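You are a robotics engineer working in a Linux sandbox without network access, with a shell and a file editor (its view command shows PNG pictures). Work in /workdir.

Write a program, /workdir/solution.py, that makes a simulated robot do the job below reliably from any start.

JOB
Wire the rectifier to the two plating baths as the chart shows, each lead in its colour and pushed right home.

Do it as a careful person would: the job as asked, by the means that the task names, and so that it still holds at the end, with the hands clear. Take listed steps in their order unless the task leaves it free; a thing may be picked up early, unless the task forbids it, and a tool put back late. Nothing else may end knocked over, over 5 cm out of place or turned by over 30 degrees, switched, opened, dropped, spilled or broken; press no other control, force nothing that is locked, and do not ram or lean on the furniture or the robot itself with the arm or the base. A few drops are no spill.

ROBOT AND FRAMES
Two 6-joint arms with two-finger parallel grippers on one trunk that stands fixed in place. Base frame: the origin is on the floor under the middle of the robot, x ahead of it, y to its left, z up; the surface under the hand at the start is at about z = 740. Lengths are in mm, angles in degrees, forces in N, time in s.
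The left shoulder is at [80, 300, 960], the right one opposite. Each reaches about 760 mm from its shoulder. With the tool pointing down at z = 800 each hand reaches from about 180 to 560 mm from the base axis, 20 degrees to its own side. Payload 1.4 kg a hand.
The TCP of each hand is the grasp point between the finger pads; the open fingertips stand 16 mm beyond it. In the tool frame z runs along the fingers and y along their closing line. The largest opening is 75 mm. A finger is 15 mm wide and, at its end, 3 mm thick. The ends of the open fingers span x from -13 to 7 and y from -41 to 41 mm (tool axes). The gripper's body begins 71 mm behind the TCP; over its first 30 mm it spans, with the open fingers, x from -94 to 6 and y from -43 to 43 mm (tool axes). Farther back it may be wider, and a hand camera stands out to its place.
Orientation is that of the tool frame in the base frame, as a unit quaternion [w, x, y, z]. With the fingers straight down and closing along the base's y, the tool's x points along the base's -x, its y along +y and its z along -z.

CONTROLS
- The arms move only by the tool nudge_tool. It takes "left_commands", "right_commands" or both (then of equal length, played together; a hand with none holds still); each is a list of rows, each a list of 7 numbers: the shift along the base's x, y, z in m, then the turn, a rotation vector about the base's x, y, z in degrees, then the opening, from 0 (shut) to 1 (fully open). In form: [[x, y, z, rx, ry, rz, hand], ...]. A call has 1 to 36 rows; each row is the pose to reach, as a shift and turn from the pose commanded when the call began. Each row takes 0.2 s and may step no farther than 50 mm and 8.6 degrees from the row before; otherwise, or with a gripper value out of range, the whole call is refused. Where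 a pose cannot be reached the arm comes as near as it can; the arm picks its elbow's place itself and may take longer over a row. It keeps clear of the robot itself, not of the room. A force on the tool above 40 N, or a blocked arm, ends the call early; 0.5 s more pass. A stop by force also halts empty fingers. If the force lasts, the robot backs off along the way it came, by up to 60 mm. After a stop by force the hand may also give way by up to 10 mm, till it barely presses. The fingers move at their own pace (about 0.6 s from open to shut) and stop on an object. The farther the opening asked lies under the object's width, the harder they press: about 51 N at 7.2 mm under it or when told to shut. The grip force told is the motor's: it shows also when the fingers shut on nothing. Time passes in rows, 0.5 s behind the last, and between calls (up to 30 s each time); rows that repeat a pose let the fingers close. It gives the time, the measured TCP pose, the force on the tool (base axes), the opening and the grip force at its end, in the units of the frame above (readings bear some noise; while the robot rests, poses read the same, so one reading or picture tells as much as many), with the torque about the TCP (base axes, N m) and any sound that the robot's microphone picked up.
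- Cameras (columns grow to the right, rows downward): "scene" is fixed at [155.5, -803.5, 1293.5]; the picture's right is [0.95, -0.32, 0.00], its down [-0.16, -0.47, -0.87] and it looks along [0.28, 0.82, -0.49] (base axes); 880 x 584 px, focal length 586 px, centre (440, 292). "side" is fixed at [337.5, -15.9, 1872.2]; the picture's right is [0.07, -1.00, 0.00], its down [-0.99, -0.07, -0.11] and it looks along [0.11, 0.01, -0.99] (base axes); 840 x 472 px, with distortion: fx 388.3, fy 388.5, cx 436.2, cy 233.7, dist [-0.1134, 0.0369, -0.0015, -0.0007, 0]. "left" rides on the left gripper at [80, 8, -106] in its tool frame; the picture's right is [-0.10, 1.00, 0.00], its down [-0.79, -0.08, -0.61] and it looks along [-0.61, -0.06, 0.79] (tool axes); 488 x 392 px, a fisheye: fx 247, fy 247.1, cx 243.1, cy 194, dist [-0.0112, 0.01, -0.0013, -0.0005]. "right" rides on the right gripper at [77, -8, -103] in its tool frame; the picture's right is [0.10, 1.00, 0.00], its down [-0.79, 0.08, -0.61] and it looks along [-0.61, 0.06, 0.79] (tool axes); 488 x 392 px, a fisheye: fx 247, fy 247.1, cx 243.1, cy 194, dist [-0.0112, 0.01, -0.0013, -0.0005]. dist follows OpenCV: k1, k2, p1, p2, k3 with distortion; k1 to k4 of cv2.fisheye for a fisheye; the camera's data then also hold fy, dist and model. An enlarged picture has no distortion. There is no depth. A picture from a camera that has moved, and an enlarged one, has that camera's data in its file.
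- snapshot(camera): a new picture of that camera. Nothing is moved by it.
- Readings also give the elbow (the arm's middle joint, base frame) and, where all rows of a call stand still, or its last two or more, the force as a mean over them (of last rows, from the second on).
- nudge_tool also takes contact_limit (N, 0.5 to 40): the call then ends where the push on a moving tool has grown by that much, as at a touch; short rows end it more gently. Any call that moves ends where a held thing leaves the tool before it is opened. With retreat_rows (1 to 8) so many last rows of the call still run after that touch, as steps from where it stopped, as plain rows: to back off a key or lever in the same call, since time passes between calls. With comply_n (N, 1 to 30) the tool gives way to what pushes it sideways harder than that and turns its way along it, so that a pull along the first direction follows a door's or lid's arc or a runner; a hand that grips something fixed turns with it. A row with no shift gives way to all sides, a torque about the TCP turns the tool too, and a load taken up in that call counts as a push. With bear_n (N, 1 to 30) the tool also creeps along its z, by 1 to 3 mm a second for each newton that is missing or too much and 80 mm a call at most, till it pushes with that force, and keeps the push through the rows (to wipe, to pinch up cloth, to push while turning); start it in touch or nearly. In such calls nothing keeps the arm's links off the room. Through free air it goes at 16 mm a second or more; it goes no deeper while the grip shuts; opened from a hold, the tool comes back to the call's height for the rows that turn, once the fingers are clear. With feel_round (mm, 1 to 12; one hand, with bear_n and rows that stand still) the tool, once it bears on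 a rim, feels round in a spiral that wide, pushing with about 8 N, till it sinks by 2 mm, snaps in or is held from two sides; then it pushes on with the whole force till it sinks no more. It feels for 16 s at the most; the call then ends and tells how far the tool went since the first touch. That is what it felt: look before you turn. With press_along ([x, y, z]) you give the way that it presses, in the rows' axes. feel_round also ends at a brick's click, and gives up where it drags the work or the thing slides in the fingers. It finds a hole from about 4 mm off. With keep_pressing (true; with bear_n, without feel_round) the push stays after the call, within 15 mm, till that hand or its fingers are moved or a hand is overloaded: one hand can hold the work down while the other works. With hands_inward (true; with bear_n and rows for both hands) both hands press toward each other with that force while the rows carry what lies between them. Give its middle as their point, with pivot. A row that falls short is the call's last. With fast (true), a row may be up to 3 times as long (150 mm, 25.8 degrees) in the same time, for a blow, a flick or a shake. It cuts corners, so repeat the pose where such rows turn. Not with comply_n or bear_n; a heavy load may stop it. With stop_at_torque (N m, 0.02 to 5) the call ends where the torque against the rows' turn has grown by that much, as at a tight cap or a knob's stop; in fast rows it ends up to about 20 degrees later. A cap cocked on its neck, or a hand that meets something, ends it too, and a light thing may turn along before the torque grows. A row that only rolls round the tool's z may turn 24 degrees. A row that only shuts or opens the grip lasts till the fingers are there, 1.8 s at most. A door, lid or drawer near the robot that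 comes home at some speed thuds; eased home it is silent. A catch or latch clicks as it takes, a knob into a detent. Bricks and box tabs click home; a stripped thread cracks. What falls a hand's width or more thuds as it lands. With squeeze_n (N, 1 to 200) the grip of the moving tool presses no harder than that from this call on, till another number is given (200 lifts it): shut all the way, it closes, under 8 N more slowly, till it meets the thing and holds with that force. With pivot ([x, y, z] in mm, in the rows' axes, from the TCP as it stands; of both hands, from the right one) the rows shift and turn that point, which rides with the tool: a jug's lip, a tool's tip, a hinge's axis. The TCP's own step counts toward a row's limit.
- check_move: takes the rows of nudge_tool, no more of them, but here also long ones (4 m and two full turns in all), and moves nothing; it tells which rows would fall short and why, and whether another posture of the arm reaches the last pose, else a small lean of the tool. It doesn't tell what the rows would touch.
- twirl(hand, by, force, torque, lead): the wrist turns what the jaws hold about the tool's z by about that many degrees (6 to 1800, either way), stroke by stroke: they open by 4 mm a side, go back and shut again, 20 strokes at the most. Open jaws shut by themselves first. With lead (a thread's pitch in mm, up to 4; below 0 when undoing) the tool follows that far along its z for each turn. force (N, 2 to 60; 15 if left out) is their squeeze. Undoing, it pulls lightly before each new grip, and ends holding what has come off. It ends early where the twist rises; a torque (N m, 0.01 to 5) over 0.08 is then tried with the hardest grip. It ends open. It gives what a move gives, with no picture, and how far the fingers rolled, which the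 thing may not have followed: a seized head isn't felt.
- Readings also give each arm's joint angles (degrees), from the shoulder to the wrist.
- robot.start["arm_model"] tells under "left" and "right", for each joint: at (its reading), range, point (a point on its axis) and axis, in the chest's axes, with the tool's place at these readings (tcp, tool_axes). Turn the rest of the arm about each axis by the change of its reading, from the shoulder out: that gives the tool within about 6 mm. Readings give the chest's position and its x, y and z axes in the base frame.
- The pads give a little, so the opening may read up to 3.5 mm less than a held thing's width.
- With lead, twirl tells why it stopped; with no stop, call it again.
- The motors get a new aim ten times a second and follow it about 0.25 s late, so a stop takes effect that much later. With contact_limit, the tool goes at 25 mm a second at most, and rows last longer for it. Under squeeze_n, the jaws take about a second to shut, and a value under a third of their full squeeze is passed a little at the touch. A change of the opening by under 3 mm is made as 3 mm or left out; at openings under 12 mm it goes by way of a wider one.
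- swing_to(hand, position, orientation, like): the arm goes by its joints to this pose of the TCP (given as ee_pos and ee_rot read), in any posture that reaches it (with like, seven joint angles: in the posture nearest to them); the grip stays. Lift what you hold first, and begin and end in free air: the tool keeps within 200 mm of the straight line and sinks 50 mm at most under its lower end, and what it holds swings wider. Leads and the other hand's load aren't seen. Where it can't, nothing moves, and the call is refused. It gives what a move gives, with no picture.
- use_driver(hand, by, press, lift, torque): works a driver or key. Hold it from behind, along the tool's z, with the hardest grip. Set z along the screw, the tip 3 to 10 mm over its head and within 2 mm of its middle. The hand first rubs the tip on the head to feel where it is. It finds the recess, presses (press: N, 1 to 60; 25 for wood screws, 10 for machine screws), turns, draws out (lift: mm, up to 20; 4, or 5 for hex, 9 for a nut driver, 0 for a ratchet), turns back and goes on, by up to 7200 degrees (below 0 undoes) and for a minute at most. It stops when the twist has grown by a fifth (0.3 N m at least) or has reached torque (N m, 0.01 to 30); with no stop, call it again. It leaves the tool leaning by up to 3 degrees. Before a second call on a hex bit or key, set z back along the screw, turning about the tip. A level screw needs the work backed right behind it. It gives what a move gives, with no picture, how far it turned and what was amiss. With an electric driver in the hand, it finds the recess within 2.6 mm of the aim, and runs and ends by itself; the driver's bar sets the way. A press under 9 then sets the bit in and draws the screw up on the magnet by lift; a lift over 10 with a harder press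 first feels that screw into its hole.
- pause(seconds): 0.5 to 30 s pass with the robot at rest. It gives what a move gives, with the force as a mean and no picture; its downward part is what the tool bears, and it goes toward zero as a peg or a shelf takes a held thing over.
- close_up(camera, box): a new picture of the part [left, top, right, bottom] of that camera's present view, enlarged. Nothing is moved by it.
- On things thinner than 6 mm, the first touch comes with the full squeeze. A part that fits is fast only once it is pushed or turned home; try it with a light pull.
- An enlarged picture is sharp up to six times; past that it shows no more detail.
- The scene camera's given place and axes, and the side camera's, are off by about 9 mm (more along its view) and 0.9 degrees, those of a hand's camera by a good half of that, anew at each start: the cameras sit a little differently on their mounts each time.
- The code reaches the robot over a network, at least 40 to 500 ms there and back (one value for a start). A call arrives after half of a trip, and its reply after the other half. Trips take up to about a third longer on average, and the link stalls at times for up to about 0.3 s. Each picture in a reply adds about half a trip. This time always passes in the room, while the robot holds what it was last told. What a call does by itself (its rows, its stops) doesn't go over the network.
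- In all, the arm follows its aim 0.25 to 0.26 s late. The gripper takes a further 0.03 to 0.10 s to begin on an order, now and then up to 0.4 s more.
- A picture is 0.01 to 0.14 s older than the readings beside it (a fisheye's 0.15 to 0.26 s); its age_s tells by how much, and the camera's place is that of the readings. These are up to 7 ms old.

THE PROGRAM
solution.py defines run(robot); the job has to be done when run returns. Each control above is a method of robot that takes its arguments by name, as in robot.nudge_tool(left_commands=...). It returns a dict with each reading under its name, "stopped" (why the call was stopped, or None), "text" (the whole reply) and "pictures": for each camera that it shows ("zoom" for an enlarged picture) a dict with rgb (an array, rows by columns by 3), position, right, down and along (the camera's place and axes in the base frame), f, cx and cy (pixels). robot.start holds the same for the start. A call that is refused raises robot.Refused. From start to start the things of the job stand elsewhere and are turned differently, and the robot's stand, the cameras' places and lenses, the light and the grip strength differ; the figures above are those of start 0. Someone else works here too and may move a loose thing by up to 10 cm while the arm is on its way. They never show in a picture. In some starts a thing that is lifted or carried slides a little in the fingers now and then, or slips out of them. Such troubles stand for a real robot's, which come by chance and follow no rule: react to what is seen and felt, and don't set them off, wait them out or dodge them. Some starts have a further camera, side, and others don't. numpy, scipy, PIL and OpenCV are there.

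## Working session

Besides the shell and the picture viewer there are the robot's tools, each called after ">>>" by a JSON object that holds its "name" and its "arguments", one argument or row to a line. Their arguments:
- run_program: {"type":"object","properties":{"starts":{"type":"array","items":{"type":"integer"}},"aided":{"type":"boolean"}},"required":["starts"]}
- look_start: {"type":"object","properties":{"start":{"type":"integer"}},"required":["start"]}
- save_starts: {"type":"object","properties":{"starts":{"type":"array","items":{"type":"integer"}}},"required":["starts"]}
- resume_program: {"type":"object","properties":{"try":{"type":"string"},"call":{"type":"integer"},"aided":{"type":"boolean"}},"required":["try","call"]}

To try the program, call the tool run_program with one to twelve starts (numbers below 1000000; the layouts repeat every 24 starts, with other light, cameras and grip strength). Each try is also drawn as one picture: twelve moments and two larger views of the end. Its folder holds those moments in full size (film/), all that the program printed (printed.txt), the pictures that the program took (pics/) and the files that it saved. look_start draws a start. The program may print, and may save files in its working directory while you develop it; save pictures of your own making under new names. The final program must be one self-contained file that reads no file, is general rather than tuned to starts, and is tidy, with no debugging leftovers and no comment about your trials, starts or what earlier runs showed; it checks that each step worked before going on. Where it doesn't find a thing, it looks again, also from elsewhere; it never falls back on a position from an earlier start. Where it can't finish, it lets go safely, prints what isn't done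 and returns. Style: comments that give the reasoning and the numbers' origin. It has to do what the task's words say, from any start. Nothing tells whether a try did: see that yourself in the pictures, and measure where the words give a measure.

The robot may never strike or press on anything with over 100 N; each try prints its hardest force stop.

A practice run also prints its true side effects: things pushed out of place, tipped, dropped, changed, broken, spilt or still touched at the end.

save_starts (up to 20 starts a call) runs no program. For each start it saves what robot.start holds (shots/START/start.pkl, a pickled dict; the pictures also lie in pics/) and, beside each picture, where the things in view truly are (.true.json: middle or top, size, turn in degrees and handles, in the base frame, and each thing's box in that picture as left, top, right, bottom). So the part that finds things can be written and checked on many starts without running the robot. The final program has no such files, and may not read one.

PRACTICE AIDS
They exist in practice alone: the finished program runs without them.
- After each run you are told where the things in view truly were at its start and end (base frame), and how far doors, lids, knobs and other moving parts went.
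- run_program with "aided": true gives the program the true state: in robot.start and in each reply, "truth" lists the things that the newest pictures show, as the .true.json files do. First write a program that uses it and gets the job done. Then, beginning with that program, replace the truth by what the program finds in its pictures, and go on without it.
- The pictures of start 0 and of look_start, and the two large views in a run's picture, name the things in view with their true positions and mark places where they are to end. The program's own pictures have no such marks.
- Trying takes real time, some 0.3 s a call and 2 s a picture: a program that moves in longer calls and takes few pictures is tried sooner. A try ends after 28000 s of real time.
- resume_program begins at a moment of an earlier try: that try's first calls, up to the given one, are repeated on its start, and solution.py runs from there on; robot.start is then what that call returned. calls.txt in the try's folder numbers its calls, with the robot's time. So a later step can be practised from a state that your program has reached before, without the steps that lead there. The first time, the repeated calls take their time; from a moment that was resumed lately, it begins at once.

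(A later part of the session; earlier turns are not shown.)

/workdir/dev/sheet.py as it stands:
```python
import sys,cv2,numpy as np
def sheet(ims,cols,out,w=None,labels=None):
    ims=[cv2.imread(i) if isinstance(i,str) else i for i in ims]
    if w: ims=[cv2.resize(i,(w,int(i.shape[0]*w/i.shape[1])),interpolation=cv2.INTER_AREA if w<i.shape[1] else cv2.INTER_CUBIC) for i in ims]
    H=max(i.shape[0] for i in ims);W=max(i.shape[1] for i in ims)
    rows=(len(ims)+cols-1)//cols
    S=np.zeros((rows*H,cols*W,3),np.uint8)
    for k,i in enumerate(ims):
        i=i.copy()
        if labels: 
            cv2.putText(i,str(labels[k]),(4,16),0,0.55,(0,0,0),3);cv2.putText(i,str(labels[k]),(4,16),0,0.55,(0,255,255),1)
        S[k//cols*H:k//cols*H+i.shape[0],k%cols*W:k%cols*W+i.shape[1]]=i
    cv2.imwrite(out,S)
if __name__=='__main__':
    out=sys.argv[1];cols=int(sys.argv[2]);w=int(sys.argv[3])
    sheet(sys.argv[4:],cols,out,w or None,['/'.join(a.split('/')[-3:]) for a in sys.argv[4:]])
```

```bash
cd /workdir && md5sum solution.py && P=runs/041_start241/pics && python3 dev/sheet.py /workdir/v/a.png 3 520 $P/775_zoom.png $P/776_zoom.png $P/783_zoom.png $P/798_zoom.png $P/799_zoom.png $P/806_zoom.png; ls runs/041_start241/film; sed -n 520,900p solution.py
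```

```text
3dd1d5b88db9c93fd6ae04f095985f11  solution.py
00_0s.png
01_46s.png
02_95s.png
03_155s.png
04_275s.png
05_444s.png
06_684s.png
07_905s.png
08_1131s.png
09_1336s.png
10_1647s.png
11_1940s.png
    discs = []
    for outline in cv2.findContours(mask, cv2.RETR_LIST, cv2.CHAIN_APPROX_NONE)[0]:
        if not 40 < len(outline) < 500 or cv2.contourArea(outline, True) > 0:
            continue
        middle, axes, angle = cv2.fitEllipse(outline)
        spokes = outline[:, 0] - middle
        radii = np.linalg.norm(2 * spokes @ turn([0, 0, np.radians(angle)])[:2, :2] / np.maximum(axes, 1), axis=1)
        if axes[0] > 0.35 * axes[1] and radii.std() < 0.04:
            x, y = np.round(middle + 0.65 * spokes).astype(int).T
            discs.append((colour_name(np.median(image[y, x], 0)), (np.array(middle) + 0.5) / zoom - 0.5))
    return discs


def name_discs(view, discs, row):
    """Tells the sockets by their colours and spacing, though the camera's pose is still rough.

    Laid on the panels' plane and written as complex numbers, two discs taken for two sockets fix a
    shift, turn and scale. The guess that brings the most other discs onto sockets wins.
    """
    spots = []
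    for colour, pixel in discs:
        point = view.meet(pixel, row.middle, row.inward)
        spots.append((colour, complex(row.leftward(point), point[2]), pixel))
    best = {}
    for (colour_a, a, _), (colour_b, b, _) in itertools.combinations(spots, 2):
        for (kind_a, at_a), (kind_b, at_b) in itertools.permutations(SOCKETS.values(), 2):
            scale = (at_a - at_b) / (a - b)
            if (kind_a, kind_b) == (colour_a, colour_b) and 0.6 < abs(scale) < 1.6 and abs(np.angle(scale)) < 0.2:
                named = {name: pixel for colour, spot, pixel in spots for name, (kind, at) in SOCKETS.items()
                         if kind == colour and abs(at_a + (spot - a) * scale - at) < 7}
                best = max(best, named, key=len)
    return best if len(best) >= 4 else {}


def find_lumps(view, arm, row):
    """The colour and pixel of each thing on the bench that is as thick as a plug, not as a cord."""
    zoom = 2
    image = cv2.resize(whitened(view.rgb, 61), None, fx=zoom, fy=zoom, interpolation=cv2.INTER_CUBIC)
    points = view.meet(np.indices(view.rgb.shape[1::-1]).T, PLUG_Z * UP, UP)
    mm_per_pixel = np.linalg.norm(points - view.place, axis=-1) / view.focal[0] / zoom
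    usable = arm.sees(view, points) & (row.before(points) > 3) & (mm_per_pixel < 1.2)
    usable &= ndimage.minimum_filter(view.rgb.max(-1), 31, mode="constant") > 8     # not cut by the picture's rim
    mm_per_pixel, usable = (cv2.resize(np.float32(m), None, fx=zoom, fy=zoom) for m in (mm_per_pixel, usable))
    depth = cv2.distanceTransform(np.uint8(image[..., 2] < 0.6), cv2.DIST_L2, 0) * mm_per_pixel
    labels = ndimage.label(depth > 4.6)[0]      # two cords side by side are 4 mm deep, a plug 6 to 8
    lumps = []
    for label, box in enumerate(ndimage.find_objects(labels), 1):
        core = labels[box] == label
        if usable[box][core].min() > 0.5 and 25 < np.sum(mm_per_pixel[box][core] ** 2) < 220:
            middle = np.add(ndimage.center_of_mass(core), [box[0].start, box[1].start])[::-1]
            lumps.append((colour_name(np.median(image[box][core], 0)), (middle + 0.5) / zoom - 0.5))
    return lumps


def find_fingertips(arm, views):
    """The rays to the tips of the open fingers, which alone stay dark from picture to picture."""
    zoom, half = 6, 36
    steady = np.percentile([view.rgb.max(-1) for view in views], 75, axis=0).astype(np.float32)
    mounted = View(arm.lens, *arm.mount)
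    rays = []
    for tip in Arm.FINGERTIPS:
        x, y = np.round(mounted.project(tip)).astype(int) - half
        patch = cv2.resize(steady[y:y + 2 * half, x:x + 2 * half], None, fx=zoom, fy=zoom,
                           interpolation=cv2.INTER_CUBIC)
        labels = ndimage.label(patch < np.mean(np.percentile(patch, [2, 60])))[0]
        rows, columns = np.nonzero(labels == 1 + np.bincount(labels.ravel())[1:].argmax())
        apex = np.array([columns[rows < rows.min() + 2 * zoom].mean(), rows.min()])
        rays.append(mounted.bearing((apex + 0.5) / zoom - 0.5 + [x, y]))
    return np.array(rays)


class Survey:
    """Pictures from many postures, and the arms' errors and the row's place that explain them all.

    The sockets give scale and direction, but lie on one line; the plugs, all at one height, fix the
    turn about that line. The fingertips tie each camera to its hand.
    """

    # Poses (x, y toward the arm's own side, z, heading, tilt, roll) from which to seek the row. They
    # are well above the units, wherever these stand.
    SEEKING = ((300, 130, 950, 0, 18, 0), (300, 20, 980, 0, 15, 0), (260, 250, 960, -15, 22, 0))
    # Poses like those of picking and plugging, with x counted from the panels.
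    WORKING = ((-160, 330, 850, -45, 30, 0), (-140, 280, 825, 0, 37, 18), (-150, 280, 835, 62, 35, 0),
               (-160, 110, 850, 35, 32, 0), (-150, 60, 870, 0, 35, 0), (-140, -10, 825, 0, 37, -20),
               (-170, 0, 835, -72, 35, 0), (-200, 230, 1030, 0, 10, 0))
    NOISE = 0.4 / 247   # of a ray: 0.4 pixels

    Shot = namedtuple("Shot", "arm posture view discs marks")

    def __init__(self, rig):
        self.rig, self.shots, self.fingertips = rig, [], {}
        self.row = Row(550.0, 0.0, 0.0)     # a first guess for the fit: ahead, at the edge of reach
        self.plugs = np.zeros((0, 2))

    def run(self):
        for arm in self.rig.arms:
            arm.swing(*arm.parking())
        for arm in self.rig.arms:
            if not any(self.shoot(arm, *pose) for pose in self.SEEKING):
                raise Trouble(f"the {arm.hand} camera does not find the sockets")
            self.fit(10)
            for x, *pose in self.WORKING:
                self.shoot(arm, self.row.middle[0] + x, *pose)
            self.fingertips[arm] = find_fingertips(arm, [shot.view for shot in self.shots if shot.arm is arm])
            arm.travel(*arm.parking())
        self.solve()
        return self.row

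    def shoot(self, arm, x, y, z, heading, tilt, roll):
        tcp, tool = np.array([x, y * arm.side, z], float), attitude(heading * arm.side, tilt, roll * arm.side)
        if arm.chain.margin(tcp, tool) < 2:
            return False
        arm.travel(tcp, tool, 75)
        self.rig.rest()
        view = arm.snapshot()
        discs = find_discs(view)
        self.shots.append(self.Shot(arm, arm.posture, view, discs, name_discs(view, discs, self.row)))
        return bool(self.shots[-1].marks)

    def solve(self):
        self.fit(10)
        for gate in (10, 3):
            self.mark_sockets(gate)
            self.fit(gate)
        self.mark_plugs()
        self.fit(8)
        misses = self.fit(2)
        if np.median(misses) > 2.5:
            raise Trouble("the pictures of the sockets do not agree with each other")

    def mark_sockets(self, gate):
        for shot in self.shots:
            shot.marks.clear()
            shot.marks.update({name: pixel for colour, pixel in shot.discs for name in SOCKETS
                               if SOCKETS[name][0] == colour
                               and distance(shot.view.project(self.row.socket(name)), pixel) < gate})

    def mark_plugs(self):
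        """Groups the lumps of all pictures by place; steep views, which place them best, come first."""
        lumps = [(shot, colour, pixel, shot.view.meet(pixel, PLUG_Z * UP, UP))
                 for shot in self.shots for colour, pixel in find_lumps(shot.view, shot.arm, self.row)]
        lumps.sort(key=lambda lump: unit(lump[3] - lump[0].view.place)[2])
        plugs = []
        while lumps:
            _, kind, _, place = lumps[0]
            same = [colour == kind and np.linalg.norm(np.cross(place - point, unit(point - shot.view.place))) < 12
                    for shot, colour, _, point in lumps]
            if sum(same) >= 3:
                for shot, _, pixel, _ in itertools.compress(lumps, same):
                    shot.marks[len(plugs)] = pixel
                plugs.append(place[:2])
            lumps = [lump for lump, taken in zip(lumps, same) if not taken]
        self.plugs = np.reshape(plugs, (-1, 2))

    def fit(self, tolerance):
        """Least squares in which misses beyond tolerance (in units of noise) count less and less."""
        left, right = self.rig.arms
        shots = [shot for shot in self.shots if shot.marks]
        rays = [shot.view.bearing(list(shot.marks.values())) for shot in shots]
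        cameras = {}

        def adopt(numbers):
            left.errors, right.errors, row, plugs = np.split(numbers, np.cumsum([len(Arm.SPREAD)] * 2 + [3]))
            self.row, self.plugs = Row(*row), plugs.reshape(-1, 2)

        def misses():
            for index, (shot, seen) in enumerate(zip(shots, rays)):
                key = index, shot.arm.errors.tobytes()
                if key not in cameras:
                    cameras[key] = shot.arm.camera(shot.posture)
                place, axes = cameras[key]
                points = [self.row.socket(m) if m in SOCKETS else [*self.plugs[m], PLUG_Z] for m in shot.marks]
                # The middle of a plug's outline is only good to about 1 mm.
                noise = [[self.NOISE if m in SOCKETS else self.NOISE + 1 / distance(point, place)]
                         for m, point in zip(shot.marks, points)]
                yield (unit(points - place) @ axes - seen) / noise
            for arm, seen in self.fingertips.items():
                place, axes = arm.camera_mount()
                yield (unit(Arm.FINGERTIPS - place) @ axes - seen) / self.NOISE

        def residuals(numbers):
            adopt(numbers)
            miss = np.vstack(list(misses()))
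            size = np.sum(miss ** 2, 1, keepdims=True) / tolerance ** 2 + 1e-12
            return np.r_[(miss * np.sqrt(np.log1p(size) / size)).ravel(), left.errors, right.errors,
                         self.row.heading / 5]

        start = np.r_[left.errors, right.errors, self.row.numbers, self.plugs.ravel()]
        adopt(least_squares(residuals, start, x_scale="jac", ftol=1e-4, max_nfev=25).x)
        for shot in self.shots:
            shot.view.place, shot.view.axes = shot.arm.camera(shot.posture)
        return np.linalg.norm(np.vstack(list(misses())), axis=1)


# ---------------------------------------------------------------------------------------------------
# Finding plugs and following cords
# ---------------------------------------------------------------------------------------------------
# The middle of a plug's body, the way its pin points, and how well the picture bears that out (0 to 1).
Plug = namedtuple("Plug", "colour middle axis score")

BRASS = len(COLOURS)


def tints(view, point, span=40):
    """How red, black, yellow and brassy each pixel is, from 0 to 1, for things about as far off as point.

    As shares of the ground's red, green and blue, red is (1.06, 0.39, 0.38), black (0.38, 0.37, 0.39),
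    yellow (1.08, 1.03, 0.33) and brass about (0.94, 0.81, 0.48). Shadows stay above 0.6. The ground is
    sought within span mm.
    """
    red, green, blue = cv2.split(whitened(view.rgb, span * view.focal[0] / distance(point, view.place)))
    return cv2.merge([ramp(red - green - np.abs(green - blue), 0.12, 0.48), ramp(np.maximum(red, green), 0.70, 0.45),
                      ramp(green - blue, 0.15, 0.5), ramp((green - blue) / (green + blue + 0.1), 0.03, 0.13)])


def newly_covered(view, earlier, row):
    """How surely each pixel shows a thing that an earlier view from there lacks, and not just a shadow."""
    points = view.meet(np.indices(view.rgb.shape[1::-1]).T, row.middle, row.inward)
    now, then = (np.log(cv2.GaussianBlur(v.sample(points), (0, 0), 1.2) + 12) for v in (view, earlier))
    change = now - then - np.median(now - then, (0, 1))
    return ramp(np.max([np.ptp(change, axis=-1), change.max(-1), -change.min(-1) - 0.25], 0), 0.06, 0.2)


def plug_stencils(colour, axis, plane, ray, step, rear, front):
    """What a plug's plastic and its pin cover of a plane when seen along a ray, as matched filters.

    The plug lies in the plane, and only its part from rear to front counts. Each stencil is positive
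    inside the outline and negative just outside, and a perfect match sums to 1.
    """
    normal = np.cross(*plane)
    frame = np.array([axis, np.cross(normal, axis), normal])
    half = int(42 / step)
    circle = np.array([level(a)[:2] for a in range(0, 360, 30)]) + 1e-6
    square = 4 * np.sign(circle) + 2 * circle      # the body's edges are rounded by 2 mm

    def outline(*sections):
        points = np.vstack([np.c_[np.full(len(ring), along), ring] for along, ring in sections]) @ frame
        flat = (points - np.outer(points @ normal / (ray @ normal), ray)) @ plane.T / step + half
        fine = np.zeros((4 * half + 2,) * 2, np.uint8)
        cv2.fillConvexPoly(fine, cv2.convexHull(np.int32(np.round((2 * flat + 0.5) * 16))), 1, shift=4)
        return cv2.resize(np.float32(fine), None, fx=0.5, fy=0.5, interpolation=cv2.INTER_AREA)

    plastic = outline((max(rear, 1 - BODY_HALF), square), (BODY_HALF - 1.5, square), (BODY_HALF, 0.75 * square))
    if rear < -BODY_HALF:
        plastic = np.maximum(plastic, outline((-BODY_HALF, 4.5 * circle), (-TAIL, 3 * circle)))
    pin = outline((BODY_HALF, PIN_RADIUS * circle), (TIP - 1.5, PIN_RADIUS * circle), (TIP - 0.2, 0.9 * circle))
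    # A yellow plug's own cord looks like a pin, but goes on where a pin ends.
    beyond = outline((TIP + 2, 3 * circle), (TIP + 9, 4 * circle)) * (colour == "yellow")
    along = (np.indices(pin.shape).T - half) @ plane @ axis * step
    stencils = []
    for cover, bare, blur in ((plastic, 0, 3.0), (pin * (1 - plastic), beyond * (1 - pin), 2.0)):
        stencil = cover - 0.7 * cv2.GaussianBlur(cover, (0, 0), blur / step) * (1 - plastic * (1 - cover)) - 0.5 * bare
        stencil *= (rear + 2 < along) & (along < front)
        stencils.append(stencil / max(1, np.sum(stencil * cover)))
    return stencils


def match_plug(view, tint, colour, origin, plane, reach, angles, step, rear=-TAIL, front=np.inf):
    """The best place within reach of origin, and the best of the angles, for a plug that lies in a plane."""
    spare = int(reach / step)
    half = int(42 / step) + spare
    sheet = view.sample(origin + (np.indices((2 * half + 1,) * 2).T - half) * step @ plane, tint)
    layers = [np.ascontiguousarray(sheet[..., k]) for k in (COLOURS.index(colour), BRASS)]
    found = []
    for angle in angles:
        axis = level(angle)[:2] @ plane
        plastic, pin = (cv2.matchTemplate(layer, stencil, cv2.TM_CCORR) for layer, stencil
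                        in zip(layers, plug_stencils(colour, axis, plane, origin - view.place, step, rear, front)))
        _, score, _, spot = cv2.minMaxLoc(0.65 * plastic + 0.35 * pin)
        found.append(Plug(colour, origin + (np.array(spot) - spare) * step @ plane, axis, score))
    return max(found, key=lambda plug: plug.score)


def find_lying_plug(view, tint, colour, near, reach, headings):
    flat = np.eye(3)[:2]
    rough = match_plug(view, tint, colour, near, flat, reach, headings, 1.0)
    if rough.score < 0.35:
        return rough
    return match_plug(view, tint, colour, rough.middle, flat, 2, heading_of(rough.axis) + np.arange(-6, 7, 1.5), 0.5)


def cord_alongside(view, plug):
    """Whether a cord of another colour runs through where the fingers will shut on a lying plug.

    Close by, the plug's shadow is nearly as dark as a black cord. But it is not thin, and it does
    not run on past both ends of the plug. A cord fills nearly all of some straight line there, a
    neighbouring plug up to two thirds.
    """
    tint = tints(view, plug.middle, 9)[..., :BRASS]
    aside, slant, along = np.ix_(np.arange(-12, 13), np.linspace(-0.7, 0.7, 29), np.arange(-35, 50))
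    spots = np.stack(np.broadcast_arrays(along - SET_BACK, aside + slant * along, 2 - BODY_RADIUS), -1)
    points = plug.middle + spots.reshape(-1, along.size, 3) @ [plug.axis, np.cross(UP, plug.axis), UP]
    foreign = view.sample(points, np.delete(tint, COLOURS.index(plug.colour), -1).max(-1))
    bare = (np.abs(spots[..., 1]) > BODY_RADIUS).reshape(foreign.shape)
    return np.max((foreign * bare).sum(1) / np.maximum(bare.sum(1), 45)) > 0.7


def find_disc(view, tint, colour, row, near):
    """Where on the panel a socket's disc shows, and how clearly."""
    step, spare, half = 0.2, 25, 80
    plane = np.array([row.left, UP])
    sheet = view.sample(near + (np.indices((2 * (half + spare) + 1,) * 2).T - half - spare) * step @ plane,
                        tint[..., COLOURS.index(colour)])
    out = np.hypot(*(np.indices((2 * half + 1,) * 2) - half)) * step - DISC_RADIUS
    stencil = np.float32(-out * np.exp(-out ** 2 / 2))
    _, score, _, spot = cv2.minMaxLoc(cv2.matchTemplate(sheet, stencil / stencil[stencil > 0].sum(), cv2.TM_CCORR))
    return near + (np.array(spot) - spare) * step @ plane, score


def standing_out(view, row, name):
    """By how much the plug in a socket stands out from right home; None if none is seen in it.

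    Plug and disc have one colour, so the body's rear shoulder is measured against the disc's rim. The
    shoulder is rounder than its stencil, which makes a flush plug seem 1.4 +- 0.4 mm too deep.
    """
    hole, colour = row.socket(name), SOCKETS[name][0]
    tint = ramp(tints(view, hole), 0.2, 0.45)
    disc = find_disc(view, tint, colour, row, hole)[0]
    across = unit(np.cross(row.inward, hole - view.place))
    plug = max((match_plug(view, tint, colour, disc - (BODY_HALF + 4) * row.inward,
                           np.array([row.inward, turn(np.radians(roll) * row.inward) @ across]), 8, [0], 0.25, front=-3)
                for roll in range(-45, 45, 15)), key=lambda plug: plug.score)
    return row.before(plug.middle) - BODY_HALF + 1.4 if plug.score > 0.35 else None


class BenchMap:
    """What lies before the panels, from pictures taken high above it."""

    DEPTH, BEHIND, HALF_WIDTH = 300, 60, 700    # the bench's front edge is 300 mm before the panels

    def __init__(self, row, views):
        self.row, self.views = row, views
        self.tints = [tints(view, view.meet(np.array(view.rgb.shape[1::-1]) / 2, PLUG_Z * UP, UP)) for view in views]
        self.points = row.place(*np.mgrid[-self.BEHIND:self.DEPTH, -self.HALF_WIDTH:self.HALF_WIDTH], 2)
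        self.sheet = np.max([view.sample(self.points, tint) for view, tint in zip(views, self.tints)], 0)
        self.covered = self.sheet[..., :BRASS].max(-1)
        self.crowding = cv2.GaussianBlur(self.covered, (0, 0), 12)

    def read(self, layer, points):
        return ndimage.map_coordinates(layer, [self.row.before(points) + self.BEHIND,
                                               self.row.leftward(points) + self.HALF_WIDTH], order=1, mode="nearest")

    def clutter(self, point):
        """The share of the bench near a point that is covered; a single cord makes 0.15."""
        return self.read(self.crowding, point[None])[0]

    def plugs(self, colour, count):
        """The best plugs of a colour that lie on the bench, count at the most."""
        bulk = cv2.GaussianBlur(self.sheet[..., COLOURS.index(colour)], (0, 0), 5)
        # Farther back, the map shows the units' faces and not the bench.
        bulk *= self.row.before(self.points) > np.where(np.abs(self.row.leftward(self.points)) < 415, -12, -40)
        bulk *= unit_clearance(self.row, self.points) > 3
        found = []
        for _ in range(3 * count + 10 if count else 0):
            _, peak, _, (x, y) = cv2.minMaxLoc(bulk)
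            if peak < 0.5:      # a single cord reaches 0.4, a plug 0.8
                break
            cv2.circle(bulk, (x, y), 14, 0, -1)
            near = np.r_[self.points[y, x, :2], PLUG_Z]
            for view, tint in zip(self.views, self.tints):
                if view.shows(near):
                    plug = find_lying_plug(view, tint, colour, near, 14, range(0, 360, 10))
                    span = plug.middle + np.outer([-TIP, 0, TIP], plug.axis)
                    if view.shows(span) and all(unit_clearance(self.row, span[1:]) > [0, -6]):
                        found.append(plug)
        plugs = []
        for plug in sorted(found, key=lambda plug: -plug.score):
            known = any(abs((plug.middle - other.middle) @ other.axis) < 30
                        and abs(np.cross(plug.middle - other.middle, other.axis)[2]) < 10 for other in plugs)
            if plug.score > 0.62 and not known:     # a bare plug scores 0.75 or more, bunched cords up to 0.6
                plugs.append(plug)
        return plugs[:count]

    def walk_cord(self, plug):
        """Yields the length walked from a plug's tail and the likeliest spots, directions and costs there.

        This beam search goes in steps of 5 mm. It pays for leaving the colour and for bending, which
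        keeps it straight on at crossings.
        """
        stride, beam = 5.0, 1200
        own = cv2.GaussianBlur(self.sheet[..., COLOURS.index(plug.colour)], (0, 0), 1)
```

View /workdir/v/a.png

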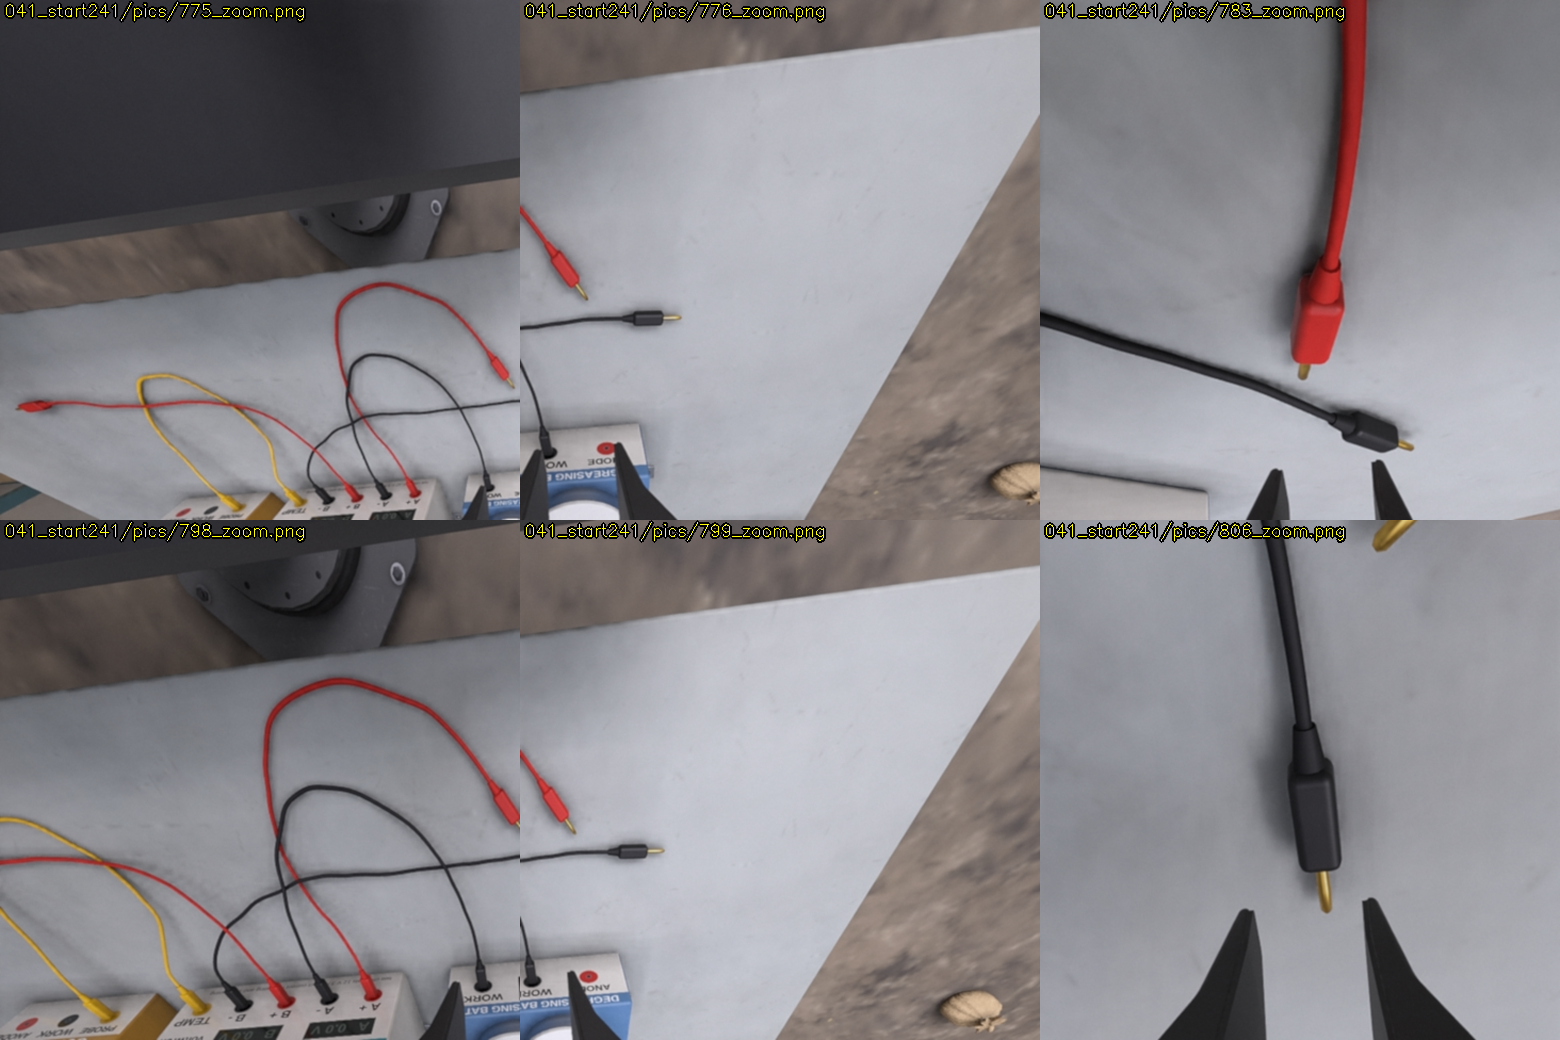

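```bash
cd /workdir && sed -n 900,1340p solution.py
```

```text
        own = cv2.GaussianBlur(self.sheet[..., COLOURS.index(plug.colour)], (0, 0), 1)
        stray = ramp(own, 0.8, 0.2) * (1.5 - 1.2 * self.covered)     # it may run on under another cord
        bends = np.radians([0, -5, 5, -11, 11, -20, 20])
        spots, ways, costs = self._goal(plug)[0][None], np.radians([heading_of(-plug.axis)]), np.zeros(1)
        for walked in np.arange(stride, CORD_LENGTH + 60, stride):
            ways = (ways[:, None] + bends).ravel()
            steps = np.c_[np.cos(ways), np.sin(ways), 0 * ways]
            spots = np.repeat(spots, len(bends), 0) + stride * steps
            costs = (costs[:, None] + (bends / 0.35) ** 2).ravel() + self.read(stray, spots)
            order = np.argsort(costs)
            cells = np.round(np.c_[spots[order, :2] / 2, ways[order] / 0.15]) @ [1e7, 1e3, 1]
            keep = order[np.sort(np.unique(cells, return_index=True)[1])[:beam]]
            spots, ways, costs = spots[keep], ways[keep], costs[keep]
            yield walked, spots, steps[keep], costs

    def cord_costs(self, plug, ends):
        """For each of the other ends, how badly the best cord from this plug to it fits the pictures."""
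        goals = [self._goal(end) for end in ends]
        best = np.full(len(ends), 40.0)
        for walked, spots, steps, costs in self.walk_cord(plug):
            for k, (end, (goal, slack)) in enumerate(zip(ends, goals)):
                misfit = np.sum((spots - goal)[:, :2] ** 2, 1) / 36 + 8 * (1 - steps @ end.axis)
                best[k] = min(best[k], np.min(costs + misfit) + ((walked - CORD_LENGTH) / slack) ** 2)
        return best

    def _goal(self, plug):
        """Where a plug's tail shows on the map, and how far the cord's length may seem off up to there."""
        tail = plug.middle - TAIL * plug.axis
        if tail[2] < PLUG_Z + 10:
            return tail, 8.0
        view = min(self.views, key=lambda view: distance(view.place, tail))
        return view.place + (tail - view.place) * (view.place[2] - BENCH) / (view.place[2] - tail[2]), 30.0


# ---------------------------------------------------------------------------------------------------
# Room to move
# ---------------------------------------------------------------------------------------------------
def box_clearance(row, points, low, high):
    """How far points lie outside a box given as (before the panels, to the left, above the bench)."""
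    local = np.stack([row.before(points), row.leftward(points), points[..., 2] - BENCH], -1)
    outside = np.maximum(low - local, local - high)
    return np.linalg.norm(np.maximum(outside, 0), axis=-1) + np.minimum(outside.max(-1), 0)


def unit_clearance(row, points):
    return np.min([box_clearance(row, points, (-200, right, -99), (-setback, left, height))
                   for right, left, setback, height in BOXES], 0)


def hand_points(arm, tcp, tool, opening):
    """Points along the hand's edges: fingers that flare to 37 mm thick, body, wrist, camera and motor."""
    inner = opening / 2
    edges = np.array([[(7, inner + 3.5, 16), (0, inner + 37, -60)], [(-9, inner + 3.5, 16), (-60, inner + 37, -66)],
                      [(-9, inner, 16), (-92, inner, -66)], [(0, inner + 37, -60), (-60, inner + 37, -66)],
                      [(6, 50, -72), (-94, 45, -72)], [(-44, 50, -90), (-44, 45, -200)],
                      [(-94, 20, -101), (-85, 20, -200)], [(0, 20, -110), (97, 22, -100)]])
    half = np.linspace(edges[:, 0], edges[:, 1], 9).reshape(-1, 3)
    # The fifth joint's motor, 66 mm across, stands out from the wrist by 95 mm in the arm's plane. It
    # gets 6 mm more all round, since a unit's corner may poke in between the points.
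    wrist = tcp + tool @ arm.chain.wrist
    across = unit(np.cross(UP, wrist - arm.chain.points[0]))
    outward = unit(np.cross(tool[:, 2], across))
    motor = np.array(list(itertools.product((50, 67, 84, 101), *[np.linspace(-39, 39, 6)] * 2)))
    return np.vstack([tcp + np.vstack([half, half * [1, -1, 1]]) @ tool.T,
                      wrist + motor @ [outward, across, np.cross(outward, across)]])


class Room:
    """What a hand must keep clear of: the units, the plugs in them, the robot's stand and the other arm."""

    STAND_FRONT, STAND_TOP = 182.0, 885.0   # of the slab under the arms, with the margin that the robot keeps
    LINK_RADIUS = 45.0

    def __init__(self, rig, row, seated):
        self.rig, self.row, self.seated = rig, row, seated

    def clearance(self, arm, tcp, tool, opening):
        points = hand_points(arm, tcp, tool, opening)
        gaps = [unit_clearance(self.row, points), np.max(points[:, ::2] - [self.STAND_FRONT, self.STAND_TOP], 1)]
        for name in self.seated:
            middle = np.array([20, SOCKETS[name][1], SOCKET_HEIGHT])
            gaps.append(box_clearance(self.row, points, middle - [22, 8, 8], middle + [22, 8, 8]))
        return np.min(gaps)

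    def admits(self, arm, tcp, tool, opening):
        return self.clearance(arm, tcp, tool, opening) > 2 and arm.reaches(tcp, tool)

    def _balls(self, arm, q, opening):
        joints = arm.chain.forward(q)[2]
        hand = hand_points(arm, *arm.pose((q, 0)), opening)
        links = np.linspace(joints[:4], joints[1:5], 7).reshape(-1, 3)
        return np.vstack([hand, links]), np.r_[np.zeros(len(hand)), np.full(len(links), self.LINK_RADIUS)]

    def gap_between_arms(self, arm, q, opening):
        other = self.rig.other(arm)
        mine, my_radii = self._balls(arm, q, opening)
        its, its_radii = self._balls(other, other.posture.q, other.width)
        return np.min(cdist(mine, its) - my_radii[:, None] - its_radii)

    def _free(self, arm, q, opening):
        pose = arm.pose((q, 0))
        return min(self.clearance(arm, *pose, opening), self.gap_between_arms(arm, q, opening) - 15,
                   hand_points(arm, *pose, opening)[:, 2].min() - BENCH - 25)

    def first_clear(self, arm, paths, opening):
        """The first path that keeps 18 mm clear of everything, or as much as its ends do."""
        for path in paths:
            wanted = min(20, self._free(arm, arm.posture.q, opening), self._free(arm, path[-1], opening)) - 2
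            if all(self._free(arm, q, opening) > wanted for q in path):
                return path
        raise Trouble(f"the {arm.hand} hand has no clear way")

    def move(self, arm, tcp, tool, opening):
        """Takes an empty hand to a pose: directly if that is clear, else over the top."""
        start, end = arm.pose(), (tcp, tool)
        there = distance(start[0], tcp) < 8 and distance(start[1], tool) < 0.05
        if there and opening == arm.opening and not arm.adrift:
            return

        def paths():
            yield arm.arc(start, end)
            for height, between in itertools.product((170, 240), (arm.arc, arm.line)):
                rise, sink = ((self.row.place(max(self.row.before(p), 120), self.row.leftward(p),
                                              max(p[2] - BENCH, height)), axes) for p, axes in (start, end))
                yield arm.line(start, rise) + between(rise, sink) + arm.line(sink, end)

        arm.follow(self.first_clear(arm, paths(), max(opening, arm.width)), opening)
        if arm.adrift and tcp[2] > BENCH + 200:
            arm.swing(tcp, tool)
        if distance(arm.pose()[0], tcp) > 15:
            arm.adrift = True
            raise Trouble(f"the {arm.hand} hand fell short of its pose")


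# ---------------------------------------------------------------------------------------------------
# Taking hold of a plug
# ---------------------------------------------------------------------------------------------------
# The fingers' front edges slope at 45 degrees. Tilted by 42 they stand nearly upright, which keeps
# them 8 mm off the rectifier's top edge, and the camera behind them still clears the bench.
TILT = 42.0
OPENING = 22.0      # 5 mm to spare on each side, yet narrow enough to get in between neighbours
HOVER = 55.0
SET_BACK = 10.5     # of the fingers' lowest corners behind the body's middle; 14 mm of it stay free
# The 12 mm body reads 11 +- 0.4 between the pads. A sleeve reads less, a cord caught with it 12 or more.
THINNEST, THICKEST = 9.8, 11.7

# How the hand stands to the plug. A yaw of 180 takes it from the pin's side.
Hold = namedtuple("Hold", "tilt yaw roll")


def hold_cost(hold):
    return (hold.roll / 16) ** 2 + (wrap(2 * hold.yaw) / 20) ** 2


# Where reach or a panel forbids a square hold, the fingers come askew and right the plug as they shut.
PLUGGING_HOLDS = sorted((Hold(TILT, yaw, roll) for yaw in (0, 7, -7, 14, -14, 21, -21)
                         for roll in (0, 8, -8, 16, -16, 23, -23, 30, -30)), key=hold_cost)
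SHIFTING_HOLDS = sorted((Hold(tilt, yaw + skew, roll) for tilt in (10, TILT) for yaw in (0, 180)
                         for skew in (0, 20, -20) for roll in (0, 16, -16, 30, -30)), key=hold_cost)
CORD_HOLDS = [hold for hold in SHIFTING_HOLDS if hold.roll == 0]


def holding_pose(plug, hold, lift=0.0):
    """The hand's pose that holds a lying plug, fingertips 1 mm over the bench, or lift mm back from there."""
    heading, yaw, roll = np.radians([heading_of(plug.axis), hold.yaw, hold.roll])
    frame = turn([0, 0, heading]) @ turn([roll, 0, 0]) @ turn([0, 0, yaw])
    tool = frame @ attitude(0, hold.tilt)
    # The fingers' lowest corners go as far past the plug's axis as the lower one has room for.
    depth = (BODY_RADIUS - 1 - 9.5 * abs(np.sin(roll))) / np.cos(roll)
    corner = plug.middle - (SET_BACK - 4) * plug.axis + frame @ [-4, 0, lift - depth]   # the pads bear 4 mm ahead
    return corner - tool @ Arm.FINGERTIPS.mean(0), tool


def find_hold(room, arm, plug, holds):
    return next((hold for hold in holds if all(room.admits(arm, *holding_pose(plug, hold, lift), OPENING)
                                               for lift in (0, HOVER, HOVER / 2))), None)


def holds_plug(arm):
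    return THINNEST < arm.width < THICKEST


def holds_cord(arm):
    return 1.0 < arm.width < 5.0


def check_held(arm, holds=holds_plug):
    if not holds(arm):
        raise Trouble(f"the {arm.hand} hand has no proper hold (opening {arm.width} mm)")


CARRY_BEFORE, CARRY_HEIGHT = 125.0, 78.0    # of the TCP: the pin passes over the plugs that are in


def lead_along(arm, path):
    """Follows a path with a lead in the hand, in stretches short enough to notice a snag in time.

    The arm gives way by 3 mm for each N, so a cord that goes taut gets 20 N at the most.
    """
    places = [arm.pose()[0]] + [arm.pose((q, 0))[0] for q in path]
    gone = np.cumsum([0] + [distance(a, b) for a, b in zip(places, places[1:])])
    back, first = [arm.posture.q] + path, 0
    for last in range(1, len(path) + 1):
        if last == len(path) or gone[last + 1] - gone[first] > 62:
            arm.follow(path[first:last])
            check_held(arm, lambda arm: arm.width > 1)
            if distance(arm.pose()[0], places[last]) > 14:
                arm.follow(back[max(0, first - 1):last][::-1])
                raise Trouble("the lead is caught on something")
            first = last


def carry(room, arm, tcp, tool, lane=CARRY_BEFORE):
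    """Carries a lead's end to above a pose, low over the bench and by a lane between panels and stand."""
    row, start, end = room.row, arm.pose(), (np.r_[tcp[:2], BENCH + CARRY_HEIGHT], tool)

    def paths():
        for higher, farther, between in itertools.product((0, 40, 90), (0, 30, -20, 60), (arm.line, arm.arc)):
            on, off = ((row.place(lane + farther, row.leftward(p), CARRY_HEIGHT + higher), axes)
                       for p, axes in (start, end))
            if arm.reaches(*on):
                yield arm.line(start, on, 20) + between(on, off, 20) + arm.line(off, end, 20)
            else:
                yield between(start, off, 20) + arm.line(off, end, 20)

    lead_along(arm, room.first_clear(arm, paths(), arm.width))


# ---------------------------------------------------------------------------------------------------
# Plugging in
# ---------------------------------------------------------------------------------------------------
# A plug in the fingers: its pin's tip in tool axes, and the tilt of the hand that sets the pin level.
Grip = namedtuple("Grip", "tip tilt")


def square_grip(tilt):
    return Grip(Arm.FINGERTIPS.mean(0) + attitude(0, tilt).T @ [TIP + SET_BACK, 0, BODY_RADIUS - 1], tilt)


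class Plugging:
    """One arm at work on one socket, while the other arm's camera looks on."""

    STAND_OFF = 14.0    # from there the onlooker sees the pin against the white panel, beside the disc
    # Under a push the wrist bends, unseen by its readings: mm and degrees for each N.
    GIVE, NOD = 0.22, 0.07
    # A plug is home if it is seen to stand out by less than twice the scatter of that measure. If it
    # was also felt to go home, it may seem out by as much as a cord behind it can falsify its outline.
    SEEN_FLUSH, FELT_FLUSH = 0.8, 2.0

    def __init__(self, room, arm, name):
        self.room, self.row, self.rig = room, room.row, room.rig
        self.arm, self.onlooker = arm, room.rig.other(arm)
        self.name, self.colour, self.hole = name, SOCKETS[name][0], room.row.socket(name)
        self.axes = np.array([self.row.inward, self.row.left, UP])
        self.grip, self.flush = square_grip(TILT), self.SEEN_FLUSH
        # Rolling the hand about the pin, toward its own shoulder, lets it reach farther across. A push
        # needs some reach beyond the pin's length. Each bath is served by the arm on its side.
        self.cost, other_bath = np.inf, name in BATH_SOCKETS and SOCKETS[name][1] * arm.side < 0
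        for self.roll in np.array([0, -12, -24]) * arm.side:
            if not other_bath and arm.reaches(*self.pose(-80)) and arm.reaches(*self.pose(50)):
                self.cost = abs(self.roll) / 12 + distance(arm.chain.points[0], self.hole) / 200
                break

    def pose(self, depth, rock=0.0, height=0.0):
        """The hand's pose with the pin level, or rocked up about its tip, and that tip so deep in the hole."""
        tool = attitude(self.row.heading, self.grip.tilt + rock, self.roll)
        return self.hole + np.dot([depth, 0, height], self.axes) - tool @ self.grip.tip, tool

    def tip(self):
        """Where the readings put the pin's tip: how deep, and how far left of and above the hole."""
        tcp, tool = self.arm.pose()
        return self.axes @ (tcp + tool @ self.grip.tip - self.hole)

    def insert(self):
        """True once the held plug is in and let go; False with it still held, clear of the panel."""
        gate = self.pose(47 - CARRY_BEFORE, height=20)
        carry(self.room, self.arm, *gate)
        check_held(self.arm)
        bare = self.look_from(55)
        for _ in range(3):
            if not self.line_up(bare):
                break
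            if self.find_hole():
                self.push_home()
                return True
        self.arm.glide(*gate, 12)
        self.room.move(self.onlooker, *self.onlooker.parking(), 75)
        return False

    # ---- looking on
    def look(self):
        self.rig.rest()
        return self.onlooker.look_at(self.hole - 22 * self.row.inward, 45)

    def look_from(self, angle):
        """Looks from about that angle to the pin, and from high enough to see over the neighbouring plugs."""
        onlooker, room = self.onlooker, self.room
        for away, more in itertools.product((380, 430, 490), (0, 8, -8)):
            heading = self.row.heading - (angle + more) * onlooker.side
            tool = attitude(heading, 32)
            camera = self.hole - 22 * self.row.inward + away * unit(UP / 3 - level(heading))
            tcp = camera - tool @ (onlooker.mount[0] * [1, 0, 1])
            if (room.admits(onlooker, tcp, tool, 75)
                    and room.gap_between_arms(onlooker, onlooker.joints_for(tcp, tool), 75) > 45):
                room.move(onlooker, tcp, tool, 75)
                return self.look()
        raise Trouble(f"the {onlooker.hand} hand has no place to look on from")

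    def line_up(self, bare):
        """Holds the plug before its socket and measures how it sits in the fingers; False if too badly."""
        hole, colour, usual = self.hole, self.colour, square_grip(TILT)
        disc, clarity = find_disc(bare, tints(bare, hole), colour, self.row, hole)
        for _ in range(3):
            lead_along(self.arm, self.arm.line(self.arm.pose(), self.pose(-self.STAND_OFF), 8))
            view = self.look()
            check_held(self.arm)
            tint = tints(view, hole, 100) * newly_covered(view, bare, self.row)[..., None]
            if clarity > 0.5:
                view.place = view.place + hole - disc   # so the pin is measured against the socket itself
            tcp, tool = self.arm.pose()
            plane = (tool @ attitude(0, TILT).T).T[::2]     # ahead and up, midway between the pads
            plug = match_plug(view, tint, colour, tcp + tool @ usual.tip - TIP * plane[0], plane, 14,
                              range(-48, 49, 6), 0.5, rear=4)
            angle = heading_of(plane @ plug.axis)
            plug = match_plug(view, tint, colour, plug.middle, plane, 1.6, angle + np.arange(-4, 4.1), 0.2, rear=4)
            assumed = self.grip
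            self.grip = Grip(tool.T @ (plug.middle + TIP * plug.axis - tcp), TILT - heading_of(plane @ plug.axis))
            # Two thirds of the pin are enough to hold the plug while the hand takes a better grip.
            if plug.score < 0.5 or abs(self.grip.tilt - TILT) > 14 or self.room.clearance(
                    self.arm, *self.pose(12), 12) < 0:
                return False
            if distance(self.grip.tip, assumed.tip) < 5:
                return True
        return False

    # ---- pushing
    def press(self, steps):
        """Steps of (depth, rock, force along the pin, to the left and upward)."""
        self.arm.press([(*self.pose(depth, rock), np.dot(force, self.axes)) for depth, rock, force in steps])
        check_held(self.arm)

    def find_hole(self):
        """True once the pin is 6 mm in.

        The round tip finds the hole by itself from 1 mm off. From farther, it is led round on the disc
        under a light push, by a sideways force that grows until it overcomes friction.
        """
        self.arm.settle(*self.pose(-3), self.row.inward, 0.8)
        self.press([(depth, 0, [push, 0, 0]) for depth, push in ((-1.5, 0), (0, 0), (1.5, 1.5), (3, 3), (5, 4))])
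        for sway in (0, 1.8, 2.5, 3.2, 4.0):
            depth = self.tip()[0]
            if depth > 6:
                break
            circle = [(depth - 1, 0, [2, *(sway * level(angle)[:2] * [1, 1.2])]) for angle in range(0, 360, 45) if sway]
            self.press(circle + [(depth + 1, 0, [4, 0, 0]), (depth + 4, 0, [5, 0, 0])])
        return self.tip()[0] > 6

    def push_home(self):
        """Pushes a pin that is in its hole as far as it will go, and lets go whatever happens."""
        try:
            if self.rock_in():
                self.flush = self.FELT_FLUSH
        except Trouble as trouble:
            print(f"The push at {self.name} was broken off: {trouble}.")
        # Leaving upward and back takes the fingers off the plug without touching its cord.
        self.arm.grip(OPENING + 4)
        tcp, tool = self.arm.pose()
        self.arm.glide(tcp + tool @ attitude(0, TILT).T @ [-25, 0, 45], tool, 12)

    def rock_in(self):
        """True once the plug is felt to be home.

        The pin slides freely for 12 mm. The rest is a tight fit that takes 12 to 21 N, so the push grows
        stroke by stroke, while the plug is rocked by 2 degrees so that it cannot jam. The snap comes
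        short of home, so the strokes go on after it until one of them gains nothing.
        """
        depth, *aside = self.tip()
        self.grip = self.grip._replace(tip=self.grip.tip - self.arm.pose()[1].T @ (aside @ self.axes[1:]))
        self.rig.snapped, begun_in = False, depth > 14
        self.press([(d, 0, [6, 0, 0]) for d in np.linspace(depth, max(depth, 14), 4)])
        depth, push, home = self.tip()[0] - self.GIVE * 6, 9.0, False
        for stroke in range(14):
            steady = self.rig.snapped and push > 16 or begun_in and push > 21
            push = push if steady else min(push + 2.5, 22 + stroke / 2)
            self.press([(depth + 1, rock + self.NOD * push, [push, 0, 0]) for rock in (-1, 0.5, 1.6, 0.3, -1, -2.3)])
            gain, depth = self.tip()[0] - self.GIVE * push - np.array([depth, 0])
            home = steady and gain < 0.4
            if home or unit_clearance(self.row, hand_points(self.arm, *self.pose(depth), 12)).min() < 1:
                break
        self.press([(depth, 0, [push / 2, 0, 0]), (depth, 0, [0, 0, 0])])
        return home

    # ---- checking
    def make_sure(self, view):
        """Whether the plug is right home, after up to two more pushes; None if it is not in at all."""
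        out = self.measure(view)
        for _ in range(2):
            if out is None or self.is_flush(out):
                break
            self.push_again(max(out, 0.0))
            out = self.measure(self.look())
        return None if out is None else self.is_flush(out)

    def is_flush(self, out):
        return -2 * self.flush < out < self.flush

    def measure(self, view):
        """A cord may hide the plug or blur its outline, so a bad finding is checked from another angle."""
        outs = [standing_out(view, self.row, self.name)]
        if outs[0] is None or not self.is_flush(outs[0]):
            outs.append(standing_out(self.look_from(66), self.row, self.name))
        return min((out for out in outs if out is not None), key=abs, default=None)

    def push_again(self, out):
        """Takes a fresh grip on a plug that stands out; it lets the hand lean back a little more."""
        arm, depth = self.arm, PIN_LENGTH - out
        self.grip = square_grip(TILT + 2)
        above = self.pose(depth - 25, height=45)
        self.room.move(arm, *above, OPENING + 4)
        if arm.adrift:
            arm.swing(*above)
        arm.glide(*self.pose(depth - 1, height=15), 10)
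        arm.settle(*self.pose(depth), self.row.left, 1.2)
        arm.grip(0)
        self.push_home()


# ---------------------------------------------------------------------------------------------------
# Choosing the next step
# ---------------------------------------------------------------------------------------------------
# One end of a lead (None if it is not in sight), the socket for it, the lead's other end, and how
# little this is wished for now.
Task = namedtuple("Task", "plug socket mate cost")
# How a task is taken on. The way is "plug", or else one that only brings the plug to a better place:
# "draw" takes the whole lead along to one side, "shift" takes the plug by its body, "tug" by its cord.
# "anchor" just holds it down. The handle is the plug, or a stand-in for it on the cord.
Plan = namedtuple("Plan", "task way arm handle hold cost")
# A plan that was begun, and the opening at which the fingers stopped, if it came to that.
Attempt = namedtuple("Attempt", "plan width")
```

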